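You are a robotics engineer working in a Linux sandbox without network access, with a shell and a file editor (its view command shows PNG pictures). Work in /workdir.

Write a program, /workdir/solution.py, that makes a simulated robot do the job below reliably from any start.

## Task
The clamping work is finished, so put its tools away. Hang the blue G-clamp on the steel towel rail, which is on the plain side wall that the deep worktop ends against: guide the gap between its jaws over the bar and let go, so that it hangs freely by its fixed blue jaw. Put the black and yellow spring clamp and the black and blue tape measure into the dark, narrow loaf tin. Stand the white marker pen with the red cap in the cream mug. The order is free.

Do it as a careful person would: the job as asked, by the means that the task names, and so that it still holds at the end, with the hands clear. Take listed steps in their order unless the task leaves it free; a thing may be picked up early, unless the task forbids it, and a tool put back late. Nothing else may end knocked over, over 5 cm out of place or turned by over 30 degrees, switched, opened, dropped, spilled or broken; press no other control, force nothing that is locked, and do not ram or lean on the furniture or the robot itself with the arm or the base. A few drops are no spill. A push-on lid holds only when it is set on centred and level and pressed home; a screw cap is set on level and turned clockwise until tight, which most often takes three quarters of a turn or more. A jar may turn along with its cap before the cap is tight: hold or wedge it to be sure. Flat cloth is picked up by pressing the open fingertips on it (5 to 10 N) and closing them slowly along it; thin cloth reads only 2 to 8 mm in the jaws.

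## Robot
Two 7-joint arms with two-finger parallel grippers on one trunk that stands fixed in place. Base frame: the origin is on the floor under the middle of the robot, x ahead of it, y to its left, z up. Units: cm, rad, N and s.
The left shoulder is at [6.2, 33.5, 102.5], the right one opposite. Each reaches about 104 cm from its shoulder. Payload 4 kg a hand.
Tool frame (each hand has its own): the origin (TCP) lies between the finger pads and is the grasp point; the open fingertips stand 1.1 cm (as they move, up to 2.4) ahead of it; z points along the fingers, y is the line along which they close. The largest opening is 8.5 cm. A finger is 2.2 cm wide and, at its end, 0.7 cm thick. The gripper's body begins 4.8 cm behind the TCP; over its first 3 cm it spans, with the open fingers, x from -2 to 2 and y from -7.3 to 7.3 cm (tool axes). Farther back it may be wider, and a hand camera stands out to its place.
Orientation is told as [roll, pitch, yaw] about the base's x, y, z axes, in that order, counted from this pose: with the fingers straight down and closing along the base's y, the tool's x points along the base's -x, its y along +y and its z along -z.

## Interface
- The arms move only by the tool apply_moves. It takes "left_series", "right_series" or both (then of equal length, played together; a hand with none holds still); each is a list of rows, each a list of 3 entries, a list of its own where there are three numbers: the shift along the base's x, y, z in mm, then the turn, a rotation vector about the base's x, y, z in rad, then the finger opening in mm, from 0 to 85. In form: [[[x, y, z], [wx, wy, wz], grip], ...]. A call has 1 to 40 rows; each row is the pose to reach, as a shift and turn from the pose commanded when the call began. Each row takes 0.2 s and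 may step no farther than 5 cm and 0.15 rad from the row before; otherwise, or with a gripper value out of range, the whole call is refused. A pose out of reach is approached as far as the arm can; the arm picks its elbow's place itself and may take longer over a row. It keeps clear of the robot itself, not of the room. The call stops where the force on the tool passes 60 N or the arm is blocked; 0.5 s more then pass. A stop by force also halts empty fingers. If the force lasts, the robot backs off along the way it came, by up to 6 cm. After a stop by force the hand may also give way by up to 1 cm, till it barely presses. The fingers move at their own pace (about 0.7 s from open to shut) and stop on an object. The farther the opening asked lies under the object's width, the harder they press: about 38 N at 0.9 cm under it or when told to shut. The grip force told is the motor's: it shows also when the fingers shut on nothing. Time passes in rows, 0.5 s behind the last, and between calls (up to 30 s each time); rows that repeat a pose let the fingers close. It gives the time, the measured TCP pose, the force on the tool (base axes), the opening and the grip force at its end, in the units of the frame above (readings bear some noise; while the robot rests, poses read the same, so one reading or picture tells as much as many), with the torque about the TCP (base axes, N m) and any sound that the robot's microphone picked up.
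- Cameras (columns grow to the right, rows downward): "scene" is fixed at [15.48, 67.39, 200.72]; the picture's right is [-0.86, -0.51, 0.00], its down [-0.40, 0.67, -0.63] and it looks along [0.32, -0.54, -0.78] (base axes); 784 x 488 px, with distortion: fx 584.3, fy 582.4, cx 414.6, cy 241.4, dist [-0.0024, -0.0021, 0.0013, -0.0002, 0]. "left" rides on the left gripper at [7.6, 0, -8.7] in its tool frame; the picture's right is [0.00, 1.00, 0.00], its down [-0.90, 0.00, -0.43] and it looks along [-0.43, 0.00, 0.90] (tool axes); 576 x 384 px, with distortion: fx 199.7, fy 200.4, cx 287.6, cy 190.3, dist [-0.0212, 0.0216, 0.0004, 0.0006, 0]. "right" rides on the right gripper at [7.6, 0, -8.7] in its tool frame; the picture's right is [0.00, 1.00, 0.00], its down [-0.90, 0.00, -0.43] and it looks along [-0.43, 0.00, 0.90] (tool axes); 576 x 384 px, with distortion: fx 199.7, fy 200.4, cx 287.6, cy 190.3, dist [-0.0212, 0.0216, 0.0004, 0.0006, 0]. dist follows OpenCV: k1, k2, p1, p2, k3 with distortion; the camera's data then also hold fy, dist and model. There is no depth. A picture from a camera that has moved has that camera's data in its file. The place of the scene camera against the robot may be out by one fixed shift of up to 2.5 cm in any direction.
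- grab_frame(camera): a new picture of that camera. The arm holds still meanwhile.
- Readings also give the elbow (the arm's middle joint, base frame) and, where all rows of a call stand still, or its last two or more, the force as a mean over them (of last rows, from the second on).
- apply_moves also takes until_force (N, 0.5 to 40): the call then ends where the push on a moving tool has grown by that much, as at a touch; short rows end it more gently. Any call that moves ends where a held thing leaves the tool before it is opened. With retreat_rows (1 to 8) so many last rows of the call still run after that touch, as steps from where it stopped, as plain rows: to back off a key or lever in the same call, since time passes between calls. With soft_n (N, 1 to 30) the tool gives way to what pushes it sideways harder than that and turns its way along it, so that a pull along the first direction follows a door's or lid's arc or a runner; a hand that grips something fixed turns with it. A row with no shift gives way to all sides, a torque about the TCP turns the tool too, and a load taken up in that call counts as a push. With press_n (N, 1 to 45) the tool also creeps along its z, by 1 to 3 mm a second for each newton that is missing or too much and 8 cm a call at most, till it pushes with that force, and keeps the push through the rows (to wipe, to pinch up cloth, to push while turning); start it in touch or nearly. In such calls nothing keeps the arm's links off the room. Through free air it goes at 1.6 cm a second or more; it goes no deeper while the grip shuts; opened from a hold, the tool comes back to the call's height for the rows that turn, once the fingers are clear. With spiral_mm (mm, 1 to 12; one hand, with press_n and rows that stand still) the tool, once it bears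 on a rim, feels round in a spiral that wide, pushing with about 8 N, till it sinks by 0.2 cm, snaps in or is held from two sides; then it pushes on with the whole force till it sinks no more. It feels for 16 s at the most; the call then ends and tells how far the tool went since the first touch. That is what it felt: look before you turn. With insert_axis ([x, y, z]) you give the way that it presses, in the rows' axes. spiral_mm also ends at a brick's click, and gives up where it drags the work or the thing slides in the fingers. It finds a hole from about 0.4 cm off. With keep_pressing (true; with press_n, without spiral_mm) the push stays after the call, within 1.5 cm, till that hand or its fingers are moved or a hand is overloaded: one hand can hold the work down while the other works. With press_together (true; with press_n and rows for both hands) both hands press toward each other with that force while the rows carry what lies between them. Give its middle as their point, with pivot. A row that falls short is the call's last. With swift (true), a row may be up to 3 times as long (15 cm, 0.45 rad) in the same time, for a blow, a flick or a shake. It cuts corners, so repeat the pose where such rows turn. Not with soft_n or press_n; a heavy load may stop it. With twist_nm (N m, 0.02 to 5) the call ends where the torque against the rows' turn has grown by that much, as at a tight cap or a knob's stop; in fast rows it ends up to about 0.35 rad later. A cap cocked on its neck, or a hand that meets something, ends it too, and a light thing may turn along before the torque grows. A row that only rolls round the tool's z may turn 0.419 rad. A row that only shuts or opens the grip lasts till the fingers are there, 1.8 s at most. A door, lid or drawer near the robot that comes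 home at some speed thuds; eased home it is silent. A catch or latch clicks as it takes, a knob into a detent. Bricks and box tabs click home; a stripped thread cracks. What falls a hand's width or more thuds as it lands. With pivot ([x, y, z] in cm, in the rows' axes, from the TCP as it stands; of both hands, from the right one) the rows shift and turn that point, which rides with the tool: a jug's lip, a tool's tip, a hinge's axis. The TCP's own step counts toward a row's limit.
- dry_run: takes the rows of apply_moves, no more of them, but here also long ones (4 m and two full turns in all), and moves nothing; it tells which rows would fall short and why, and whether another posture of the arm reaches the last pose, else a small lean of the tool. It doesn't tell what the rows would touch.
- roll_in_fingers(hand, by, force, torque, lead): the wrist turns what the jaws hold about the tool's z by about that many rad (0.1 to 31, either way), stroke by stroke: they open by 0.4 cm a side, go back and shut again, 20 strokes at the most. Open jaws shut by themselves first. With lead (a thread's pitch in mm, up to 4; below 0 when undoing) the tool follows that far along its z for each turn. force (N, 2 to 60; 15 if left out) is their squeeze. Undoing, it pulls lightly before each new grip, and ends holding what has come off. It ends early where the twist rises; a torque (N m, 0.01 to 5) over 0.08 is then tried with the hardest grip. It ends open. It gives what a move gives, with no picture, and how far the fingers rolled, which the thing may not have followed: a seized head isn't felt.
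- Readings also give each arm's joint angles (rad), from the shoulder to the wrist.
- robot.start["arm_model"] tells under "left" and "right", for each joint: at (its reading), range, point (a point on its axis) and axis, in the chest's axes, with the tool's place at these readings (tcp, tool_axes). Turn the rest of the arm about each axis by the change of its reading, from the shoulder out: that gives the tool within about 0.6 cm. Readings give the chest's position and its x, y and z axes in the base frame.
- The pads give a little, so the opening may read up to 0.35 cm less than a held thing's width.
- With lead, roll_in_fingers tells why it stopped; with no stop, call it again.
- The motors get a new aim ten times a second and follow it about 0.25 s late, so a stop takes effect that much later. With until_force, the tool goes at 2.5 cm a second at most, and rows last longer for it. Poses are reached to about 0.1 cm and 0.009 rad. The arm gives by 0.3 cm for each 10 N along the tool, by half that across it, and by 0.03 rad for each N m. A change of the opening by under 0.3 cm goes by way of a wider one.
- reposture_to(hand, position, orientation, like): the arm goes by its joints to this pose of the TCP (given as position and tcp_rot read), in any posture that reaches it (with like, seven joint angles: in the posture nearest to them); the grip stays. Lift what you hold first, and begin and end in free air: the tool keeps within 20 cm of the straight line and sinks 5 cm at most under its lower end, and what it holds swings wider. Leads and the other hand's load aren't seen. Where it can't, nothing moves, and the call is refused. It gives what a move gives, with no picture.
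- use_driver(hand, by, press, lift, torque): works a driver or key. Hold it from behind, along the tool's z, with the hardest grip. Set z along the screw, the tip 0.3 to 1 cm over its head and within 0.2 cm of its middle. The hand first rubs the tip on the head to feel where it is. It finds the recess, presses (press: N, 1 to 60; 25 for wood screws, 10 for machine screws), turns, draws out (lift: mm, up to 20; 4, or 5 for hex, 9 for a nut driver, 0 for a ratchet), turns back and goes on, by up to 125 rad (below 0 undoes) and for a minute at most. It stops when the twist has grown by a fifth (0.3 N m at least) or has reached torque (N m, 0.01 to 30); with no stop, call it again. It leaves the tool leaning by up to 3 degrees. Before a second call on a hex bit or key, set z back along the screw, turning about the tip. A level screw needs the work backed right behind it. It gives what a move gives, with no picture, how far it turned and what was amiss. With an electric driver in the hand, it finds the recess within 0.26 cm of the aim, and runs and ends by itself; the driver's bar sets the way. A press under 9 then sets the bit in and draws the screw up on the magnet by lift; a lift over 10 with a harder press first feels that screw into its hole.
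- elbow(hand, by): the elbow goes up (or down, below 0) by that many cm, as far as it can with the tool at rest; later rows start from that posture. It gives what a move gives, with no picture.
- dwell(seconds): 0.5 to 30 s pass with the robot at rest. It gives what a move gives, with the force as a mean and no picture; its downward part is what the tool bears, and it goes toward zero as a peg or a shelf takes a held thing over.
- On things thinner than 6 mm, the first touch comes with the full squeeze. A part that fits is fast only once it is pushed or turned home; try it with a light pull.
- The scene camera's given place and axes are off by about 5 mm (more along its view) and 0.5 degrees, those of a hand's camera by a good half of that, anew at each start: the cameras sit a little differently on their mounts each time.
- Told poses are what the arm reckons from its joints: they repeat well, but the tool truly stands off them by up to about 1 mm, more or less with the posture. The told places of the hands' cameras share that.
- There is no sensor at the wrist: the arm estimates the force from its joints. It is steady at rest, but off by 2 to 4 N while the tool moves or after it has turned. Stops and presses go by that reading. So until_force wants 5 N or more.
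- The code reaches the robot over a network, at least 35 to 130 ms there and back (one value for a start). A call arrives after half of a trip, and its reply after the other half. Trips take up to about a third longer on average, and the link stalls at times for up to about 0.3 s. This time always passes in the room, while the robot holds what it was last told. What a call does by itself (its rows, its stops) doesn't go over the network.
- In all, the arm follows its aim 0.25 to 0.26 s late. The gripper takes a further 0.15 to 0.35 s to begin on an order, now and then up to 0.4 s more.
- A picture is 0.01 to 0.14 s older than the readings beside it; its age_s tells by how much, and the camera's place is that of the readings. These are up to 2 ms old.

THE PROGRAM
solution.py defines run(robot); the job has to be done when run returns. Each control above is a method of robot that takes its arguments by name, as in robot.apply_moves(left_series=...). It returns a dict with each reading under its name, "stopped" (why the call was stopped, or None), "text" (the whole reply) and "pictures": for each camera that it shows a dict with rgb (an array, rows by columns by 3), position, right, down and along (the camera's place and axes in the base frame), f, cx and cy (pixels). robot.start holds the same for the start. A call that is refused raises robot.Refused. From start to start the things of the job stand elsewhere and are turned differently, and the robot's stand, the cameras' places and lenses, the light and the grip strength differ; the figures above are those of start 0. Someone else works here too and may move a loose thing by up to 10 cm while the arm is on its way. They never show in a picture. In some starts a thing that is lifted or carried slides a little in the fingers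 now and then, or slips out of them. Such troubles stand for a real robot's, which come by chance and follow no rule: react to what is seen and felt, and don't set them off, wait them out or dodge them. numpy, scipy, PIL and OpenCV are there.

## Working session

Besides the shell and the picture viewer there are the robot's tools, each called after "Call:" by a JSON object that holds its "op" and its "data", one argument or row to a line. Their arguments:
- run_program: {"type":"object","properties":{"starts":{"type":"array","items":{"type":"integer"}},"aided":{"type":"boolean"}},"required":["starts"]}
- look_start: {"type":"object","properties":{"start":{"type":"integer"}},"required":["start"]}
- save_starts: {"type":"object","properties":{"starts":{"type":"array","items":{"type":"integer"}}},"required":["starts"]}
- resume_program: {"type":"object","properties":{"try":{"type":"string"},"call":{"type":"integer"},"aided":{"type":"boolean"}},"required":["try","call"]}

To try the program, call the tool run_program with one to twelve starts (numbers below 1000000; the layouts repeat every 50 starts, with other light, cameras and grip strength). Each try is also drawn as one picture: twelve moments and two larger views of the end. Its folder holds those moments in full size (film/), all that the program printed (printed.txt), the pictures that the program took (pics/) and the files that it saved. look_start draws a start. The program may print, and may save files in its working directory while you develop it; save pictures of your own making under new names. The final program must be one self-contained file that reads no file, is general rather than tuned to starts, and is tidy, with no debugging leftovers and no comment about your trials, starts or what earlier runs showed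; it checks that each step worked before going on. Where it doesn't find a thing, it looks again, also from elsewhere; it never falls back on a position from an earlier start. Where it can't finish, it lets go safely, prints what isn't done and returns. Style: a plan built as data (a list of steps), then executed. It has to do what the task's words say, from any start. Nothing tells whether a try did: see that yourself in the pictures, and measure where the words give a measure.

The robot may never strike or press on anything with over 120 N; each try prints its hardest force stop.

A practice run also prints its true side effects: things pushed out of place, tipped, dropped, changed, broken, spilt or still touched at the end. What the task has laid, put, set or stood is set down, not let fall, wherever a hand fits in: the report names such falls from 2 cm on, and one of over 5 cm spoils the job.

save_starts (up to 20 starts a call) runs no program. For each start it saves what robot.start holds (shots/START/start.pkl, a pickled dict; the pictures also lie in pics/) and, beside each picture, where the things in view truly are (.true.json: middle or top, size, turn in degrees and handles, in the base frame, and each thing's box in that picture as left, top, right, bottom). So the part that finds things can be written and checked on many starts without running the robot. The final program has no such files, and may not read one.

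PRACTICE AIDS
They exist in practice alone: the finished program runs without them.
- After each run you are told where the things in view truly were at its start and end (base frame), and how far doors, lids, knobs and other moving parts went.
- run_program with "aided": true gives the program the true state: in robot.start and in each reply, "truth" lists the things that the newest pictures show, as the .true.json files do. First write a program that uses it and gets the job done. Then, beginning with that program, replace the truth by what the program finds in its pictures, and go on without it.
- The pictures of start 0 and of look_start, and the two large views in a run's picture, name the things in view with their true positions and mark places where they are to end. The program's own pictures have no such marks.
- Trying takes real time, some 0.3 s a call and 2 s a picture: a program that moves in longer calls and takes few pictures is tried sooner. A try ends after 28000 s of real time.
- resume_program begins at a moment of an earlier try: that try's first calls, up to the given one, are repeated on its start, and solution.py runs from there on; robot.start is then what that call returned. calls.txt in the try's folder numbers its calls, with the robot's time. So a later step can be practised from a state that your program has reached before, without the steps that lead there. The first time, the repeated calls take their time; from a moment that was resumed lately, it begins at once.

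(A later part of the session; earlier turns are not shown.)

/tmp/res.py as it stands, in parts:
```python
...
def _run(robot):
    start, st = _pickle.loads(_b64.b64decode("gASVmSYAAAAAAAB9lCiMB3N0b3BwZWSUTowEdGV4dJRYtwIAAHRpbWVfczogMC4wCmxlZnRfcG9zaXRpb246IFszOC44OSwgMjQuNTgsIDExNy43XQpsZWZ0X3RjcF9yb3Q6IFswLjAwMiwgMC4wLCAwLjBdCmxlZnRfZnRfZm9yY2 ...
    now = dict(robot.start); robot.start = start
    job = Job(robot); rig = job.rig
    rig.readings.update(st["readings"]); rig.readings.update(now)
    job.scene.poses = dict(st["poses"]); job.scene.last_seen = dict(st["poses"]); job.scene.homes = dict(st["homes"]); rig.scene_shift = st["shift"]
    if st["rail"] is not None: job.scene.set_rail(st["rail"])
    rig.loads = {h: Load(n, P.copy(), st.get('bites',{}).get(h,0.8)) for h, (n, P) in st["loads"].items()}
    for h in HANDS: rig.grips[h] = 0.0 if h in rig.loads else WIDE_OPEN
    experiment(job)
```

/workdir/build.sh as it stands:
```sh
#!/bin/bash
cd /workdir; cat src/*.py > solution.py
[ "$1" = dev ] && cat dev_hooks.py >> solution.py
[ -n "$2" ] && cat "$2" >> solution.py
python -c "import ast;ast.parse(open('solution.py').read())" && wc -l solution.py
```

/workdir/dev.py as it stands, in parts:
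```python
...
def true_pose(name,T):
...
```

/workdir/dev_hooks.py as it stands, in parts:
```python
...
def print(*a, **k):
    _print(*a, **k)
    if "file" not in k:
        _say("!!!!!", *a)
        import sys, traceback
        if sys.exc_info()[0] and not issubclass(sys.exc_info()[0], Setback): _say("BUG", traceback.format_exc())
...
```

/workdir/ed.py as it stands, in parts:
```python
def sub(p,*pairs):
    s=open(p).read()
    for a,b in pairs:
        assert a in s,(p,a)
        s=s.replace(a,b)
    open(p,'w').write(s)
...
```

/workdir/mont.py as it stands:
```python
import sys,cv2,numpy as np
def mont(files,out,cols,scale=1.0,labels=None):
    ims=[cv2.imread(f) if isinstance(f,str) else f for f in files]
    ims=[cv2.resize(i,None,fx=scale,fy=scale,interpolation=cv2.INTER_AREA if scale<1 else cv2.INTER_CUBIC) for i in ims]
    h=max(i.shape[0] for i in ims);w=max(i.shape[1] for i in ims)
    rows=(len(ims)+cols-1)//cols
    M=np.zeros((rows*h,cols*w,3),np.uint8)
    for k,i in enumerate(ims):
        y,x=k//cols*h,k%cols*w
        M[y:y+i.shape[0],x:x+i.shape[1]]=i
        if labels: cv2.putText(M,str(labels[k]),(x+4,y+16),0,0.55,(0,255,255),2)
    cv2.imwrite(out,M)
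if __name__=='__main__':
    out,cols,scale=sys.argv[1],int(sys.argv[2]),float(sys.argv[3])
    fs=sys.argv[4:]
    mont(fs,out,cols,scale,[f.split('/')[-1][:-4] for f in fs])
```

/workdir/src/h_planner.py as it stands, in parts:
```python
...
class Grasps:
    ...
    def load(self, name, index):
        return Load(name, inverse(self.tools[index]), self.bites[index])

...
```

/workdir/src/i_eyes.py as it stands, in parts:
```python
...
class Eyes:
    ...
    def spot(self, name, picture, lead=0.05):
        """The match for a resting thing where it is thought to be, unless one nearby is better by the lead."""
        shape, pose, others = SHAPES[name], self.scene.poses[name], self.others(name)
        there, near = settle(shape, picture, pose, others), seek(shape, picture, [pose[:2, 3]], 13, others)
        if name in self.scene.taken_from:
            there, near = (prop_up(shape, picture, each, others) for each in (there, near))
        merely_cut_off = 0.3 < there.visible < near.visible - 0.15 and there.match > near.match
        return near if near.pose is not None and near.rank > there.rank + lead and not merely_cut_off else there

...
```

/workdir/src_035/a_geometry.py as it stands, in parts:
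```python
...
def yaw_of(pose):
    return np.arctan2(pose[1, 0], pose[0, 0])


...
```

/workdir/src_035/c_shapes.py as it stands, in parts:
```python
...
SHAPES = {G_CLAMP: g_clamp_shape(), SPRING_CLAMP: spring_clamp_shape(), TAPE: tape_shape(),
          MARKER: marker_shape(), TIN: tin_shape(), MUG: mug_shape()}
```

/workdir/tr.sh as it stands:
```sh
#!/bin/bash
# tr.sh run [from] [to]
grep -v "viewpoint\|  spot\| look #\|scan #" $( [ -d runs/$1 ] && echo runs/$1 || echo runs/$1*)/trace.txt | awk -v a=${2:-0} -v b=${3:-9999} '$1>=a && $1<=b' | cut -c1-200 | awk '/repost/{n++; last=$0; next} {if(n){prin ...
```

```bash
cd /workdir && sed -i 's/job.scene.set_rail(st\["rail"\])/job.scene.rail = st["rail"]; job.scene.outline_bench()/' mkres.py && cat > t_a.py <<'E'
from lib import *
for s in (7,15,17,28):
    d,T=load(s); P={n:true_pose(n,T) for n in SHAPES}
    print(s,{n[:2]:(None if p is None else (p[:2,3].round(0),round(np.degrees(yaw_of(p))))) for n,p in P.items()})
E
python t_a.py
```

```text
7 {'G-': (array([61., 27.]), -121), 'sp': (array([39., 43.]), 152), 'ta': (array([27., 52.]), -25), 'ma': (array([19., 65.]), 76), 'lo': (array([42., 56.]), -45), 'mu': None}
15 {'G-': (array([66., 33.]), 173), 'sp': (array([46., 46.]), -45), 'ta': (array([30., 61.]), -143), 'ma': (array([22., 72.]), -1), 'lo': (array([49., 63.]), -45), 'mu': None}
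17 {'G-': (array([87., -2.]), 114), 'sp': (array([68., 16.]), 145), 'ta': (array([50., 33.]), -39), 'ma': (array([45., 42.]), 53), 'lo': (array([63., 35.]), -45), 'mu': (array([42., 54.]), -45)}
28 {'G-': (array([65., 32.]), 65), 'sp': (array([43., 43.]), -45), 'ta': (array([29., 51.]), 132), 'ma': (array([23., 70.]), 57), 'lo': (array([45., 59.]), -45), 'mu': None}
```

```bash
cd /workdir && awk '$1+0>=481' runs/035_start225/trace.txt | grep "marker\|look #\|!!!" | grep -v "scan" | cut -c1-170 | head -60
```

```text
 481.6 132 ===== stand the marker pen in the mug
 481.6 132 look #55s [ 94.  76. 178.]
 491.7 134 look #56l [ -3.  89. 131.]
 495.1 135 look #57l [ 20.  78. 130.]
 495.1 136    spot #57l marker pen (30.7 100.3 93.6 y36) m0.52 v0.99 o0.41 d5.86
 500.1 136 look #58l [ 44.  83. 116.]
 500.1 141    best grasp marker pen left c6.4 lean35 w1.8
 500.1 141 PICK marker pen left c6.4 lean35 w1.8 at[-4.5  0.  -0. ] z[ 0.87  0.   -0.5 ] y[ 0. -1.  0.] bite1.07
 509.4 141 look #59l [ 28.  98. 120.]
 509.4 141    spot #59l marker pen (30.8 100.7 93.6 y32) m0.46 v0.99 o0.13 d0.82
 509.4 142    spot #59l marker pen (30.8 100.8 93.6 y32) m0.46 v0.99 o0.13 d0.13
 515.9 142 look #60l [ 25.  97. 112.]
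 515.9 142    spot #60l marker pen (31.4 101.2 93.6 y30) m0.38 v0.99 o0.12 d0.80
 515.9 142    confirm #60l marker pen True
 522.5 142 !!!!! stand the marker pen in the mug: the fingers shut to 0.0 cm where the marker pen should be 1.8 cm wide
 526.6 148    best grasp marker pen left c7.5 lean47 w1.8
 526.6 148 PICK marker pen left c7.5 lean47 w1.8 at[-4.5  0.  -0. ] z[ 0.95  0.   -0.31] y[-0.  1.  0.] bite1.03
 543.0 148 look #61l [ 17.  91. 109.]
 543.0 149    spot #61l marker pen (26.4 102.5 93.6 y71) m0.47 v1.00 o0.32 d8.76
 543.0 149    spot #61l marker pen (26.4 102.5 93.6 y71) m0.46 v0.99 o0.33 d0.09
 543.0 153    best grasp marker pen left c6.7 lean34 w1.8
 543.0 153 PICK marker pen left c6.7 lean34 w1.8 at[-4.5  0.  -0. ] z[ 0.87  0.   -0.5 ] y[-0.  1.  0.] bite0.98
 552.1 154 look #62l [ 20.  88. 112.]
 552.1 154    spot #62l marker pen (26.5 102.3 93.6 y76) m0.40 v0.99 o0.36 d0.71
 552.1 154    spot #62l marker pen (26.5 102.3 93.6 y76) m0.40 v0.99 o0.36 d0.71
 564.8 155 look #63l [ 27. 102. 125.]
 564.8 156    spot #63l marker pen (26.7 102.7 95.7 y79) m0.52 v0.99 o0.24 d5.01
 564.8 156    spot #63l marker pen (26.7 102.7 95.7 y79) m0.52 v0.99 o0.24 d5.01
 564.8 160    best grasp marker pen left c6.6 lean44 w1.8
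 564.8 160 PICK marker pen left c6.6 lean44 w1.8 at[-4.5  0.   0. ] z[0.99 0.   0.1 ] y[ 0. -1.  0.] bite0.97
 572.4 160 look #64l [ 26.  98. 124.]
 572.4 160    spot #64l marker pen (26.1 102.1 95.7 y84) m0.53 v0.99 o0.27 d1.15
 572.4 161    spot #64l marker pen (26.1 102.1 95.7 y84) m0.54 v0.99 o0.27 d0.08
 579.0 161 look #65l [ 24.  94. 115.]
 579.0 161    spot #65l marker pen (25.3 100.6 95.7 y84) m0.54 v0.99 o0.27 d1.63
 579.0 161    confirm #65l marker pen False
 579.0 161 !!!!! stand the marker pen in the mug: the marker pen is no longer where it was
 586.9 161 look #66l [ 26. 101. 126.]
 586.9 162    spot #66l marker pen (26.3 102.6 95.7 y81) m0.54 v0.99 o0.27 d0.73
 586.9 162    spot #66l marker pen (26.3 102.6 95.7 y81) m0.54 v0.99 o0.27 d0.73
 586.9 166    best grasp marker pen left c6.7 lean44 w1.8
 586.9 166 PICK marker pen left c6.7 lean44 w1.8 at[-4.5  0.   0. ] z[0.99 0.   0.1 ] y[ 0. -1.  0.] bite0.97
 595.4 166 look #67l [ 25.  98. 124.]
 595.4 167    spot #67l marker pen (26.2 102.0 95.7 y83) m0.54 v0.99 o0.27 d0.71
 595.4 167    spot #67l marker pen (26.1 102.0 95.7 y83) m0.54 v0.99 o0.27 d0.08
 602.3 167 look #68l [ 24.  94. 115.]
 602.3 167    spot #68l marker pen (25.7 101.1 95.7 y90) m0.44 v0.99 o0.23 d1.32
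 602.3 167    confirm #68l marker pen True
 608.9 167 !!!!! stand the marker pen in the mug: the fingers shut to 0.0 cm where the marker pen should be 1.8 cm wide
 613.1 172    best grasp marker pen left c7.6 lean32 w1.8
 613.1 172 PICK marker pen left c7.6 lean32 w1.8 at[-4.5  0.  -0. ] z[ 0.99  0.   -0.1 ] y[-0.  1.  0.] bite1.00
 626.9 172 look #69l [ 22.  88. 116.]
 626.9 173    spot #69l marker pen (29.7 95.4 90.9 y156) m0.28 v0.98 o0.23 d15.86
 626.9 173    spot #69l marker pen (29.7 95.4 90.9 y156) m0.28 v0.98 o0.23 d15.86
 637.6 173 look #70l [ 24. 102. 127.]
 637.6 174    spot #70l marker pen (26.7 102.6 95.7 y75) m0.54 v0.99 o0.26 d1.37
 637.6 174    spot #70l marker pen (26.7 102.6 95.7 y75) m0.54 v0.99 o0.26 d1.37
 637.6 179    best grasp marker pen left c7.6 lean32 w1.8
 637.6 179 PICK marker pen left c7.6 lean32 w1.8 at[-4.5  0.  -0. ] z[ 0.99  0.   -0.1 ] y[-0.  1.  0.] bite1.00
 653.4 179 look #71l [ 20.  89. 116.]
```

```bash
cd /workdir && python - <<'E'
from ed import *
sub('src/i_eyes.py',("""        if name in self.scene.taken_from:
""","""        if name in self.scene.taken_from and name not in self.scene.unproven:
"""))
E
./build.sh dev && rm -rf src_036 && cp -r src src_036
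```

```text
2581 solution.py
```

Call:
{"op": "run_program", "data": {
  "starts": [225,234,235,238,239,202,205,210,213,220,221,217],
  "aided": true
}}

```text
start 225: the program ran to its end; ended at 461 s after 185 calls; force stops 0; side effects: none; picture: runs/036_start225/film.png
truly, at the start (base frame, cm): spring clamp middle [46.6, 35.1, 91.2], turned 145.0 degrees; loaf tin middle [45.3, 52.3, 93.5], turned -45.0 degrees; tape measure middle [30.7, 50.6, 93.3], turned -78.0 degrees; marker pen middle [19.4, 61.2, 90.9], turned 142.0 degrees; mug top [23.7, 70.9, 90.7], turned -44.0 degrees; g clamp middle [65.5, 21.3, 91.3], turned 136.0 degrees; towel rail top [61.9, -40.7, 110.7], turned -45.0 degrees; mug middle [25.0, 69.7, 94.7], turned -44.0 degrees; 13 amp fuse middle [41.6, 68.2, 90.3], turned 35.0 degrees; flat bit middle [60.1, 52.6, 90.3], turned -5.0 degrees; scorched heating element middle [56.3, 68.3, 91.4], turned -75.0 degrees
truly, at the end (base frame, cm): spring clamp middle [49.2, 52.3, 91.6], turned -42.0 degrees; loaf tin middle [45.2, 52.3, 93.5], turned -45.0 degrees; tape measure middle [44.0, 55.0, 93.5], turned 154.0 degrees; marker pen middle [23.3, 72.4, 97.2], turned 113.0 degrees; g clamp middle [57.7, -45.6, 103.2], turned -30.0 degrees; towel rail top [61.9, -40.7, 110.7], turned -45.0 degrees
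truly, parts that move: top tool drawer slides from 0 (shut) to 420 (open) mm: 0 at the start, 0 to 0 on the way, 0 at the end; spare battery release button turns from 0 (shut) to 14 (open) degrees: -0 at the start, -0 to -0 on the way, -0 at the end; meter dial turns from 0 (shut) to 165 (open) degrees: 0 at the start, 0 to 0 on the way, 0 at the end; second tool drawer slides from 0 (shut) to 420 (open) mm: 0 at the start, 0 to 0 on the way, 0 at the end; spray bottle trigger turns from 0 (shut) to 20 (open) degrees: -0 at the start, -0 to -0 on the way, -0 at the end
put the tape measure into the loaf tin: the tape measure left the fingers
All the tools are put away.
sim time 461 pictures 48

start 234: the program ran to its end; ended at 452 s after 186 calls; force stops 0; side effects: none; picture: runs/036_start234/film.png
truly, at the start (base frame, cm): spring clamp middle [64.9, 33.7, 91.2], turned -160.0 degrees; loaf tin middle [55.9, 55.9, 93.5], turned -45.0 degrees; tape measure middle [26.0, 66.3, 93.3], turned 22.0 degrees; marker pen middle [24.8, 81.7, 90.9], turned -6.0 degrees; mug top [38.6, 72.7, 90.7], turned 134.0 degrees; g clamp middle [80.9, 20.5, 91.3], turned 122.0 degrees; towel rail top [72.5, -37.1, 110.7], turned -45.0 degrees
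truly, at the end (base frame, cm): spring clamp middle [59.6, 55.3, 91.6], turned -45.0 degrees; loaf tin middle [56.0, 55.7, 93.5], turned -45.0 degrees; tape measure middle [50.0, 61.7, 93.7], turned -135.0 degrees; marker pen middle [40.4, 71.8, 97.4], turned -26.0 degrees; mug top [38.6, 72.7, 90.7], turned 134.0 degrees; g clamp middle [63.2, -47.2, 103.3], turned 177.0 degrees; towel rail top [72.5, -37.1, 110.7], turned -45.0 degrees
truly, parts that move: spare battery release button turns from 0 (shut) to 14 (open) degrees: -0 at the start, -0 to -0 on the way, -0 at the end; top tool drawer slides from 0 (shut) to 420 (open) mm: 0 at the start, 0 to 0 on the way, 0 at the end; cleaning cupboard left door turns from 0 (shut) to 100 (open) degrees: 0 at the start, 0 to 0 on the way, 0 at the end; second tool drawer slides from 0 (shut) to 420 (open) mm: 0 at the start, 0 to 0 on the way, 0 at the end; meter dial turns from 0 (shut) to 165 (open) degrees: 0 at the start, 0 to 0 on the way, 0 at the end; spray bottle trigger turns from 0 (shut) to 20 (open) degrees: -0 at the start, -0 to -0 on the way, -0 at the end
All the tools are put away.
sim time 452 pictures 41

start 235: the program ran to its end; ended at 415 s after 180 calls; force stops 0; side effects: none; picture: runs/036_start235/film.png
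truly, at the start (base frame, cm): spring clamp middle [51.5, 44.2, 91.2], turned -45.0 degrees; loaf tin middle [52.3, 59.4, 93.5], turned -45.0 degrees; tape measure middle [38.7, 56.5, 93.3], turned -173.0 degrees; marker pen middle [22.0, 80.0, 90.9], turned 19.0 degrees; mug top [28.4, 70.5, 90.7], turned -43.0 degrees; g clamp middle [72.3, 28.1, 91.3], turned 145.0 degrees; towel rail top [68.9, -33.6, 110.7], turned -45.0 degrees; mug middle [29.7, 69.3, 94.7], turned -43.0 degrees
truly, at the end (base frame, cm): spring clamp middle [50.6, 60.2, 91.6], turned 126.0 degrees; loaf tin middle [52.4, 59.4, 93.5], turned -45.0 degrees; tape measure middle [58.1, 53.2, 93.7], turned -143.0 degrees; marker pen middle [28.5, 70.8, 97.4], turned 1.0 degrees; g clamp middle [76.7, -26.7, 103.2], turned -81.0 degrees; towel rail top [68.9, -33.6, 110.7], turned -45.0 degrees
truly, parts that move: spare battery release button turns from 0 (shut) to 14 (open) degrees: -0 at the start, -0 to -0 on the way, -0 at the end; spray bottle trigger turns from 0 (shut) to 20 (open) degrees: -0 at the start, -0 to -0 on the way, -0 at the end; top tool drawer slides from 0 (shut) to 420 (open) mm: 0 at the start, 0 to 0 on the way, 0 at the end; meter dial turns from 0 (shut) to 165 (open) degrees: 0 at the start, 0 to 0 on the way, 0 at the end; second tool drawer slides from 0 (shut) to 420 (open) mm: 0 at the start, 0 to 0 on the way, 0 at the end
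All the tools are put away.
sim time 415 pictures 43

start 238: the program ran to its end; ended at 514 s after 213 calls; force stops 0; side effects: none; picture: runs/036_start238/film.png
truly, at the start (base frame, cm): spring clamp middle [44.4, 44.2, 91.2], turned -45.0 degrees; loaf tin middle [45.2, 59.4, 93.5], turned -45.0 degrees; tape measure middle [18.7, 63.5, 93.3], turned -101.0 degrees; marker pen middle [6.4, 82.0, 90.9], turned 126.0 degrees; mug top [26.3, 75.5, 90.7], turned 138.0 degrees; g clamp middle [66.3, 25.3, 91.3], turned -70.0 degrees; towel rail top [61.9, -33.6, 110.7], turned -45.0 degrees
truly, at the end (base frame, cm): spring clamp middle [42.3, 60.6, 91.6], turned 130.0 degrees; loaf tin middle [45.2, 59.4, 93.5], turned -45.0 degrees; tape measure middle [51.5, 53.8, 93.7], turned -137.0 degrees; marker pen middle [28.2, 75.5, 97.4], turned -11.0 degrees; g clamp middle [70.3, -25.7, 103.2], turned -72.0 degrees; towel rail top [61.9, -33.6, 110.7], turned -45.0 degrees
truly, parts that move: spare battery release button turns from 0 (shut) to 14 (open) degrees: -0 at the start, -0 to -0 on the way, -0 at the end; top tool drawer slides from 0 (shut) to 420 (open) mm: 0 at the start, 0 to 0 on the way, 0 at the end; second tool drawer slides from 0 (shut) to 420 (open) mm: 0 at the start, 0 to 0 on the way, 0 at the end; meter dial turns from 0 (shut) to 165 (open) degrees: 0 at the start, 0 to 0 on the way, 0 at the end
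stand the marker pen in the mug: the fingers shut to 0.0 cm where the marker pen should be 1.8 cm wide
All the tools are put away.
sim time 514 pictures 47

start 239: the program ran to its end; ended at 520 s after 228 calls; force stops 0; side effects: none; picture: runs/036_start239/film.png
truly, at the start (base frame, cm): spring clamp middle [49.6, 45.0, 91.2], turned -39.0 degrees; loaf tin middle [52.3, 59.4, 93.5], turned -45.0 degrees; tape measure middle [39.6, 52.7, 93.3], turned 45.0 degrees; marker pen middle [26.8, 69.3, 90.9], turned -57.0 degrees; mug top [34.7, 76.6, 90.7], turned -34.0 degrees; g clamp middle [75.0, 24.4, 91.3], turned -11.0 degrees; towel rail top [69.0, -33.6, 110.7], turned -45.0 degrees; mug middle [36.2, 75.6, 94.7], turned -34.0 degrees
truly, at the end (base frame, cm): spring clamp middle [49.4, 60.6, 91.6], turned 129.0 degrees; loaf tin middle [52.3, 59.4, 93.5], turned -45.0 degrees; tape measure middle [58.2, 52.8, 93.7], turned 44.0 degrees; marker pen middle [34.6, 76.5, 97.4], turned 5.0 degrees; g clamp middle [80.1, -23.0, 103.2], turned -71.0 degrees; towel rail top [69.0, -33.6, 110.7], turned -45.0 degrees
truly, parts that move: top tool drawer slides from 0 (shut) to 420 (open) mm: 0 at the start, 0 to 0 on the way, 0 at the end; meter dial turns from 0 (shut) to 165 (open) degrees: 0 at the start, 0 to 0 on the way, 0 at the end; second tool drawer slides from 0 (shut) to 420 (open) mm: 0 at the start, 0 to 0 on the way, 0 at the end; spare battery release button turns from 0 (shut) to 14 (open) degrees: -0 at the start, -0 to -0 on the way, -0 at the end
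All the tools are put away.
sim time 520 pictures 61

start 202: the program ran to its end; ended at 432 s after 186 calls; force stops 0; side effects: none; picture: runs/036_start202/film.png
truly, at the start (base frame, cm): spring clamp middle [77.7, -0.2, 91.2], turned -90.0 degrees; loaf tin middle [89.0, 10.0, 93.5], turned -90.0 degrees; tape measure middle [76.0, 17.3, 93.3], turned 46.0 degrees; marker pen middle [76.3, 46.8, 90.9], turned -120.0 degrees; mug top [87.0, 50.4, 90.7], turned -7.0 degrees; g clamp middle [83.9, -27.1, 91.3], turned -123.0 degrees; towel rail top [35.0, -67.5, 110.7], turned -90.0 degrees
truly, at the end (base frame, cm): spring clamp middle [88.5, 12.5, 91.7], turned 85.0 degrees; loaf tin middle [88.7, 10.1, 93.5], turned -88.0 degrees; tape measure middle [89.6, 1.5, 93.7], turned 1.0 degrees; marker pen middle [87.6, 50.3, 97.4], turned -26.0 degrees; mug top [87.0, 50.4, 90.7], turned -7.0 degrees; g clamp middle [49.5, -68.1, 103.2], turned 91.0 degrees; towel rail top [35.0, -67.5, 110.7], turned -90.0 degrees
truly, parts that move: spare battery release button turns from 0 (shut) to 14 (open) degrees: -0 at the start, -0 to -0 on the way, -0 at the end; meter dial turns from 0 (shut) to 165 (open) degrees: 0 at the start, 0 to 0 on the way, 0 at the end; top tool drawer slides from 0 (shut) to 420 (open) mm: 0 at the start, 0 to 0 on the way, 0 at the end; direction switch slides from -4 (shut) to 4 (open) mm: -0 at the start, -0 to -0 on the way, -0 at the end; spray bottle trigger turns from 0 (shut) to 20 (open) degrees: -0 at the start, -0 to -0 on the way, -0 at the end
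All the tools are put away.
sim time 432 pictures 44

start 205: the program ran to its end; ended at 507 s after 204 calls; force stops 0; side effects: none; picture: runs/036_start205/film.png
truly, at the start (base frame, cm): spring clamp middle [64.3, 22.5, 91.2], turned -158.0 degrees; loaf tin middle [55.9, 41.7, 93.5], turned -45.0 degrees; tape measure middle [33.1, 41.7, 93.3], turned -129.0 degrees; marker pen middle [39.0, 54.6, 90.9], turned -154.0 degrees; mug top [25.7, 67.3, 90.7], turned 176.0 degrees; g clamp middle [79.7, 8.3, 91.3], turned -24.0 degrees; towel rail top [72.5, -51.3, 110.7], turned -45.0 degrees; 13 amp fuse middle [52.2, 57.6, 90.3], turned 35.0 degrees
truly, at the end (base frame, cm): spring clamp middle [59.2, 42.6, 91.6], turned -40.0 degrees; loaf tin middle [55.8, 41.7, 93.5], turned -45.0 degrees; tape measure middle [49.2, 47.6, 93.7], turned -134.0 degrees; marker pen middle [25.6, 67.3, 97.4], turned 124.0 degrees; g clamp middle [68.1, -56.3, 103.2], turned -48.0 degrees; towel rail top [72.5, -51.3, 110.7], turned -45.0 degrees
truly, parts that move: spare battery release button turns from 0 (shut) to 14 (open) degrees: -0 at the start, -0 to -0 on the way, -0 at the end; top tool drawer slides from 0 (shut) to 420 (open) mm: 0 at the start, 0 to 0 on the way, 0 at the end; cleaning cupboard left door turns from 0 (shut) to 100 (open) degrees: 0 at the start, 0 to 0 on the way, 0 at the end; second tool drawer slides from 0 (shut) to 420 (open) mm: 0 at the start, 0 to 0 on the way, 0 at the end; meter dial turns from 0 (shut) to 165 (open) degrees: 0 at the start, 0 to 0 on the way, 0 at the end
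All the tools are put away.
sim time 506 pictures 50

start 210: the program ran to its end; ended at 512 s after 207 calls; force stops 0; side effects: none; picture: runs/036_start210/film.png
truly, at the start (base frame, cm): spring clamp middle [55.2, 26.6, 91.2], turned 128.0 degrees; loaf tin middle [55.9, 41.7, 93.5], turned -45.0 degrees; tape measure middle [34.3, 42.6, 93.3], turned -64.0 degrees; marker pen middle [25.0, 64.6, 90.9], turned 76.0 degrees; g clamp middle [72.8, 14.6, 91.3], turned 36.0 degrees; towel rail top [72.5, -51.3, 110.7], turned -45.0 degrees; mug middle [37.3, 55.0, 94.7], turned -53.0 degrees; 13 amp fuse middle [52.2, 57.6, 90.3], turned 35.0 degrees
truly, at the end (base frame, cm): spring clamp middle [55.8, 45.7, 91.6], turned -41.0 degrees; loaf tin middle [55.9, 41.7, 93.5], turned -45.0 degrees; tape measure middle [60.9, 36.2, 93.7], turned -136.0 degrees; marker pen middle [36.0, 56.5, 97.4], turned -29.0 degrees; g clamp middle [72.6, -51.8, 103.2], turned -47.0 degrees; towel rail top [72.5, -51.3, 110.7], turned -45.0 degrees; mug middle [37.3, 55.0, 94.7], turned -53.0 degrees
truly, parts that move: spare battery release button turns from 0 (shut) to 14 (open) degrees: -0 at the start, -0 to -0 on the way, -0 at the end; cleaning cupboard left door turns from 0 (shut) to 100 (open) degrees: 0 at the start, 0 to 0 on the way, 0 at the end; top tool drawer slides from 0 (shut) to 420 (open) mm: 0 at the start, 0 to 0 on the way, 0 at the end; second tool drawer slides from 0 (shut) to 420 (open) mm: 0 at the start, 0 to 0 on the way, 0 at the end; meter dial turns from 0 (shut) to 165 (open) degrees: 0 at the start, 0 to 0 on the way, 0 at the end
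put the spring clamp into the loaf tin: the spring clamp is no longer where it was
All the tools are put away.
sim time 512 pictures 46

start 213: the program ran to its end; ended at 437 s after 183 calls; force stops 0; side effects: none; picture: runs/036_start213/film.png
truly, at the start (base frame, cm): spring clamp middle [62.1, 19.5, 91.2], turned -45.0 degrees; loaf tin middle [62.9, 34.7, 93.5], turned -45.0 degrees; tape measure middle [42.7, 33.6, 93.3], turned 154.0 degrees; marker pen middle [45.8, 51.1, 90.9], turned 30.0 degrees; mug top [30.1, 57.4, 90.7], turned 108.0 degrees; g clamp middle [86.3, 3.7, 91.3], turned -148.0 degrees; towel rail top [79.6, -58.3, 110.7], turned -45.0 degrees; mug middle [29.5, 59.1, 94.7], turned 108.0 degrees; red lead plug middle [43.4, 80.0, 94.3], turned -45.0 degrees; black lead plug middle [41.7, 81.7, 94.3], turned -45.0 degrees; black test lead middle [49.8, 71.4, 90.5]; meter dial middle [46.5, 84.7, 93.9], turned to 0.0 degrees (shut 0.0, open 165.0); red test lead middle [52.3, 73.9, 90.5]; bit screwdriver middle [22.6, 93.7, 91.4], turned 153.0 degrees; multimeter middle [47.3, 85.6, 91.9], turned -45.0 degrees; 13 amp fuse middle [59.3, 50.5, 90.3], turned 35.0 degrees
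truly, at the end (base frame, cm): spring clamp middle [66.3, 33.8, 91.6], turned -47.0 degrees; loaf tin middle [63.0, 34.7, 93.5], turned -45.0 degrees; tape measure middle [58.5, 39.4, 93.7], turned 136.0 degrees; marker pen middle [29.6, 59.1, 97.3], turned 112.0 degrees; g clamp middle [79.6, -58.9, 103.2], turned -59.0 degrees; towel rail top [79.6, -58.3, 110.7], turned -45.0 degrees; mug middle [29.5, 59.1, 94.7], turned 108.0 degrees
truly, parts that move: meter dial turns from 0 (shut) to 165 (open) degrees: 0 at the start, 0 to 0 on the way, 0 at the end; top tool drawer slides from 0 (shut) to 420 (open) mm: 0 at the start, 0 to 0 on the way, 0 at the end; spare battery release button turns from 0 (shut) to 14 (open) degrees: -0 at the start, -0 to -0 on the way, -0 at the end
All the tools are put away.
sim time 437 pictures 43

start 220: the program ran to its end; ended at 474 s after 208 calls; force stops 0; side effects: none; picture: runs/036_start220/film.png
truly, at the start (base frame, cm): spring clamp middle [69.2, 26.6, 91.2], turned -45.0 degrees; loaf tin middle [70.0, 41.7, 93.5], turned -45.0 degrees; tape measure middle [53.8, 36.8, 93.3], turned -65.0 degrees; marker pen middle [45.0, 67.0, 90.9], turned -74.0 degrees; mug top [51.9, 50.9, 90.7], turned 139.0 degrees; g clamp middle [90.7, 11.0, 91.3], turned 166.0 degrees; towel rail top [86.6, -51.3, 110.7], turned -45.0 degrees; mug middle [50.5, 52.1, 94.7], turned 139.0 degrees
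truly, at the end (base frame, cm): spring clamp middle [67.3, 42.7, 91.6], turned 129.0 degrees; loaf tin middle [70.0, 41.7, 93.5], turned -45.0 degrees; tape measure middle [76.7, 36.2, 93.7], turned -133.0 degrees; marker pen middle [52.7, 49.3, 97.3], turned -65.0 degrees; g clamp middle [80.0, -58.9, 103.2], turned -67.0 degrees; towel rail top [86.6, -51.3, 110.7], turned -45.0 degrees
truly, parts that move: meter dial turns from 0 (shut) to 165 (open) degrees: 0 at the start, 0 to 0 on the way, 0 at the end; top tool drawer slides from 0 (shut) to 420 (open) mm: 0 at the start, 0 to 0 on the way, 0 at the end; spare battery release button turns from 0 (shut) to 14 (open) degrees: -0 at the start, -0 to -0 on the way, -0 at the end; cleaning cupboard left door turns from 0 (shut) to 100 (open) degrees: 0 at the start, 0 to 0 on the way, 0 at the end
All the tools are put away.
sim time 474 pictures 50

start 221: the program ran to its end; ended at 450 s after 184 calls; force stops 0; side effects: none; picture: runs/036_start221/film.png
truly, at the start (base frame, cm): spring clamp middle [62.7, -10.1, 91.2], turned -90.0 degrees; loaf tin middle [74.0, 0.0, 93.5], turned -90.0 degrees; tape measure middle [63.4, 6.0, 93.3], turned -79.0 degrees; marker pen middle [61.5, 35.5, 90.9], turned 92.0 degrees; mug top [73.1, 35.3, 90.7], turned -74.0 degrees; g clamp middle [68.3, -35.9, 91.3], turned -113.0 degrees; towel rail top [20.0, -77.5, 110.7], turned -90.0 degrees
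truly, at the end (base frame, cm): spring clamp middle [72.8, 2.0, 91.5], turned 80.0 degrees; loaf tin middle [73.5, -0.1, 93.5], turned -91.0 degrees; tape measure middle [70.4, 2.9, 95.4], turned -93.0 degrees; marker pen middle [73.0, 34.9, 97.4], turned 59.0 degrees; mug top [73.1, 35.3, 90.7], turned -74.0 degrees; g clamp middle [25.0, -78.1, 103.2], turned -113.0 degrees; towel rail top [20.0, -77.5, 110.7], turned -90.0 degrees
truly, parts that move: spare battery release button turns from 0 (shut) to 14 (open) degrees: -0 at the start, -0 to -0 on the way, -0 at the end; spray bottle trigger turns from 0 (shut) to 20 (open) degrees: -0 at the start, -0 to -0 on the way, -0 at the end; meter dial turns from 0 (shut) to 165 (open) degrees: 0 at the start, 0 to 0 on the way, 0 at the end; top tool drawer slides from 0 (shut) to 420 (open) mm: 0 at the start, 0 to 0 on the way, 0 at the end; second tool drawer slides from 0 (shut) to 420 (open) mm: 0 at the start, 0 to 0 on the way, 0 at the end
stand the marker pen in the mug: the marker pen left the fingers
All the tools are put away.
sim time 450 pictures 47

start 217: the program ran to its end; ended at 486 s after 198 calls; force stops 0; side effects: none; picture: runs/036_start217/film.png
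truly, at the start (base frame, cm): spring clamp middle [66.4, 13.9, 91.2], turned 145.0 degrees; loaf tin middle [62.9, 34.6, 93.5], turned -45.0 degrees; tape measure middle [49.5, 33.1, 93.3], turned -39.0 degrees; marker pen middle [45.3, 41.6, 90.9], turned 53.0 degrees; mug top [41.9, 54.0, 90.7], turned -45.0 degrees; g clamp middle [86.8, -2.0, 91.3], turned 114.0 degrees; towel rail top [79.5, -58.3, 110.7], turned -45.0 degrees; mug middle [43.2, 52.7, 94.7], turned -45.0 degrees
truly, at the end (base frame, cm): spring clamp middle [63.4, 31.0, 91.9], turned 138.0 degrees; loaf tin middle [62.9, 34.6, 93.5], turned -45.0 degrees; tape measure middle [64.0, 38.4, 95.6], turned -44.0 degrees; marker pen middle [41.5, 52.3, 97.2], turned -98.0 degrees; g clamp middle [80.3, -58.3, 103.2], turned -46.0 degrees; towel rail top [79.5, -58.3, 110.7], turned -45.0 degrees; mug middle [43.2, 52.7, 94.7], turned -45.0 degrees
truly, parts that move: spare battery release button turns from 0 (shut) to 14 (open) degrees: -0 at the start, -0 to -0 on the way, -0 at the end; top tool drawer slides from 0 (shut) to 420 (open) mm: 0 at the start, 0 to 0 on the way, 0 at the end; second tool drawer slides from 0 (shut) to 420 (open) mm: 0 at the start, 0 to 0 on the way, 0 at the end; meter dial turns from 0 (shut) to 165 (open) degrees: 0 at the start, 0 to 0 on the way, 0 at the end; spray bottle trigger turns from 0 (shut) to 20 (open) degrees: -0 at the start, -0 to -0 on the way, -0 at the end
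hang the G-clamp on the towel rail: the G-clamp left the fingers
All the tools are put away.
sim time 486 pictures 47
```

```bash
cd /workdir; for s in 221 217; do ./tr.sh 036_start$s | awk '/===== put the tape/{f=1} /===== stand the marker/{f=0} f' | grep -v "repost" | cut -c1-150 | head -34; done; echo; ./tr.sh 036_start238 | awk '/===== stand the marker/{f=1} /===== hang/{f=0} f' | grep -v repost | cut -c1-150 | head -14; echo; grep "look #\|=====\|PICK\|TURN\|HANDOVER" runs/036_start239/trace.txt | cut -c1-100 | awk '/look #/{printf "%s ", $4; next} {print "\n" $0}' | grep -v "True\|^$"
```

```text
 159.2 46 ===== put the tape measure into the loaf tin
 159.2 76 best grasp tape measure left c6.4 lean12 w7.1
 159.2 76 PICK tape measure left c6.4 lean12 w7.1 at[-0. 0.2 -1.9] z[-0. 0.21 -0.98] y[1. 0. 0.] bite1.30
 201.6 77 mv l (62.3 5.4 97.8 y11) w8.48/0 F [ 0. -1. 0.] 
 201.6 78 confirm #19l tape measure True
 205.2 78 mv l (63.2 5.7 92.9 y11) w8.48/0 F [-1. 0. 2.] 
 207.2 78 mv l (63.2 5.7 93.0 y11) w7.20/36 F [0. 1. 0.] 
 209.9 78 mv l (64.2 5.8 96.4 y11) w6.85/34 F [ 1. -0. -3.] 
 211.6 78 mv l (64.3 5.7 104.9 y11) w6.85/34 F [-2. 0. -5.] 
 211.6 78 fit_load #20l d1.56 at[ 0. 0.2 -0.4] z[-0. 0.24 -0.97] y[ 1. 0. -0.]
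 211.6 79 PLACE loaf tin left c3.1 lean18 w6.8 (71.3 3.3 95.3 y-90)
 220.0 81 fit_load #21l #22r d1.10 at[-0. 0.7 0.6] z[ 0. 0.23 -0.97] y[ 1. 0. -0.]
 220.0 81 confirm #21l #22r loaf tin True
 220.0 82 PLACE loaf tin left c2.1 lean18 w6.8 (71.3 3.3 95.3 y-90)
 222.6 82 mv l (71.7 3.7 109.3 y2) w6.85/34 F [ 0. -0. -3.] 
 224.7 82 mv l (71.6 3.7 105.3 y2) w6.85/34 F [-1. -1. -1.] 
 226.6 82 mv l (71.6 3.8 101.8 y2) w6.85/34 F [ 1. 1. -4.] 
 231.2 82 dwell after: stopped in row 20 (left hand): the force on the tool changed by as much as was asked; the commanded pose now lies on the row's 
 232.6 82 mv l (71.7 3.7 98.4 y2) w6.85/34 F [-2. 0. -2.] 
 232.6 82 confirm #23l #24r loaf tin True
 234.5 82 mv l (71.7 3.7 98.4 y2) w8.50/0 F [-1. -0. 2.] 
 237.4 82 mv l (70.3 4.8 113.9 y2) w8.50/0 F [ 0. -0. -1.] 
 240.7 84 at_home #25l tape measure True (71.2 3.0 93.7 y72) (70.2 2.1 93.7 y-30) m0.65 v0.52 o0.13
 240.7 84 ===== True
 125.4 46 ===== put the tape measure into the loaf tin
 125.4 77 best grasp tape measure left c5.7 lean36 w7.1
 125.4 77 PICK tape measure left c5.7 lean36 w7.1 at[-0. 0.6 -1.7] z[-0. 0.59 -0.81] y[-1. -0. -0.] bite1.32
 170.3 79 mv l (48.0 30.7 96.9 y-127) w8.50/0 F [-0. -1. -1.] 
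 170.3 79 confirm #19l tape measure True
 174.0 79 mv l (49.7 33.0 92.8 y-127) w8.50/0 F [2. 0. 1.] 
 176.1 79 mv l (49.7 33.0 92.9 y-127) w7.24/29 F [1. 0. 0.] 
 178.2 79 mv l (50.4 33.7 96.3 y-127) w7.24/30 F [ 2. 0. -3.] 
 180.1 79 mv l (50.5 33.6 104.9 y-127) w7.24/29 F [ 2. -0. -2.] 
 180.1 79 fit_load #20l d1.06 at[ 0. 0.8 -2.3] z[-0. 0.49 -0.87] y[-1. -0. -0.]
 180.1 82 PLACE loaf tin left c3.3 lean23 w7.2 (63.2 38.3 95.0 y-43)
 193.5 83 fit_load #21l #22r d1.08 at[ 0. 0.8 -1.7] z[-0. 0.63 -0.78] y[-1. -0. -0.]
 193.5 83 confirm #21l #22r loaf tin True
 193.5 85 PLACE loaf tin left c2.3 lean31 w7.2 (63.2 38.3 95.0 y-43)
 197.3 85 mv l (63.1 38.1 106.5 y-126) w7.24/29 F [ 2. -0. -2.] 
 199.4 85 mv l (63.1 38.1 102.4 y-126) w7.24/29 F [ 2. 1. -2.] 
 201.4 85 mv l (63.2 38.1 98.9 y-126) w7.24/30 F [-0. -2. -2.] 
 206.0 85 dwell after: stopped in row 20 (left hand): the force on the tool changed by as much as was asked; the commanded pose now lies on the row's 
 207.3 85 mv l (63.2 38.1 95.6 y-126) w7.24/29 F [-2. 2. -3.] 
 207.3 86 confirm #23l #24r loaf tin True
 209.1 86 mv l (63.1 38.1 95.5 y-126) w8.50/0 F [-2. 0. -2.] 
 212.2 86 mv l (60.8 37.0 110.8 y-126) w8.50/0 F [-2. 1. -1.] 
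 216.2 87 at_home #25l tape measure True (64.5 38.0 92.1 y-164) (64.1 38.5 92.1 y146) m0.55 v0.55 o0.09
 216.2 87 ===== True

 225.5 66 ===== stand the marker pen in the mug
 225.5 67 best grasp marker pen left c1.7 lean0 w1.8
 225.5 67 PICK marker pen left c1.7 lean0 w1.8 at[ 4.6 -0. -0. ] z[ 0. 0. -1.] y[ 0. -1. 0.] bite0.95
 241.5 68 mv l (3.3 86.0 104.4 y126) w3.85/0 F [-2. 1. -3.] 
 244.9 68 mv l (3.4 85.8 97.4 y124) w3.85/0 F [-0. 0. 1.] 
 244.9 68 confirm #27l marker pen True
 248.4 68 mv l (3.2 85.8 92.4 y124) w3.85/0 F [ 0. -2. 2.] 
 249.8 68 mv l (3.4 85.8 92.4 y125) w0.00/29 F [ 0. -1. 2.] 
 251.4 68 mv l (3.4 85.8 92.4 y125) w3.80/0 F [ 0. -2. 1.] 
 251.4 68 !!!!! stand the marker pen in the mug: the fingers shut to 0.0 cm where the marker pen should be 1.8 cm wide
 253.8 68 mv l (3.2 85.9 104.4 y126) w3.80/0 F [-0. -1. -0.] 
 255.6 68 mv l (3.2 85.9 104.4 y126) w8.48/0 F [ 0. -2. 0.] 
 255.6 69 best grasp marker pen left c2.3 lean0 w1.8
 255.6 69 PICK marker pen left c2.3 lean0 w1.8 at[ 4.6 0. -0. ] z[ 0. 0. -1.] y[-0. 1. 0.] bite0.95

   0.0   0 ===== survey the room
#0s #1s 
  30.6  10 ===== locate the towel rail
#2l #3l #4r 
  48.0  15 ===== locate the things on the worktop
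#5l #6r #7s #8l #9r #10s #11l #12r #13s #14l #15r #16s #17l #18r #19s #20l #21r #22s #23l #24l 
 121.7  48 ===== put the spring clamp into the loaf tin
 121.7  53 PICK spring clamp left c4.8 lean12 w1.5 at[-2.1 -2.7 -0.1] z[ 0.2   0.05 -0.98] y[ 0.22 -
#25l #26l #27l 
 153.2  61 HANDOVER None
#28l #29r #30l #31r #32l 
 201.5  66 ===== put the tape measure into the loaf tin
 201.5  69 PICK tape measure left c2.2 lean0 w3.5 at[ 0.   0.  -0.1] z[ 0.  0. -1.] y[ 0. -1.  0.] b
#33l #34l #35l #36l #37r #38l #39r #40s #41l 
 269.2  78 ===== stand the marker pen in the mug
 269.2  79 PICK marker pen left c1.3 lean24 w1.8 at[4.8 0.  0.4] z[-0.41 -0.   -0.91] y[-0.  1.  0.]
#42l #43l #44l #45l #46r #47l #48r #49l 
 352.5  88 ===== hang the G-clamp on the towel rail
 352.5 103 TURN G-clamp left c-23.6 lean12 w7.7 from (75.4 24.7 91.0 y-10) to (72.5 28.4 91.5 y64) t
#50l #51l #52l 
 405.1 114 PICK G-clamp left c10.4 lean34 w2.3 at[-3.6  0.3  0.4] z[ 0.   -0.41 -0.91] y[-1. -0.  0.
#53l #54l #55l 
 439.6 118 HANDOVER None
#56l #57r #58l #59r #60l 
 505.3 126 ===== take the hands clear
```

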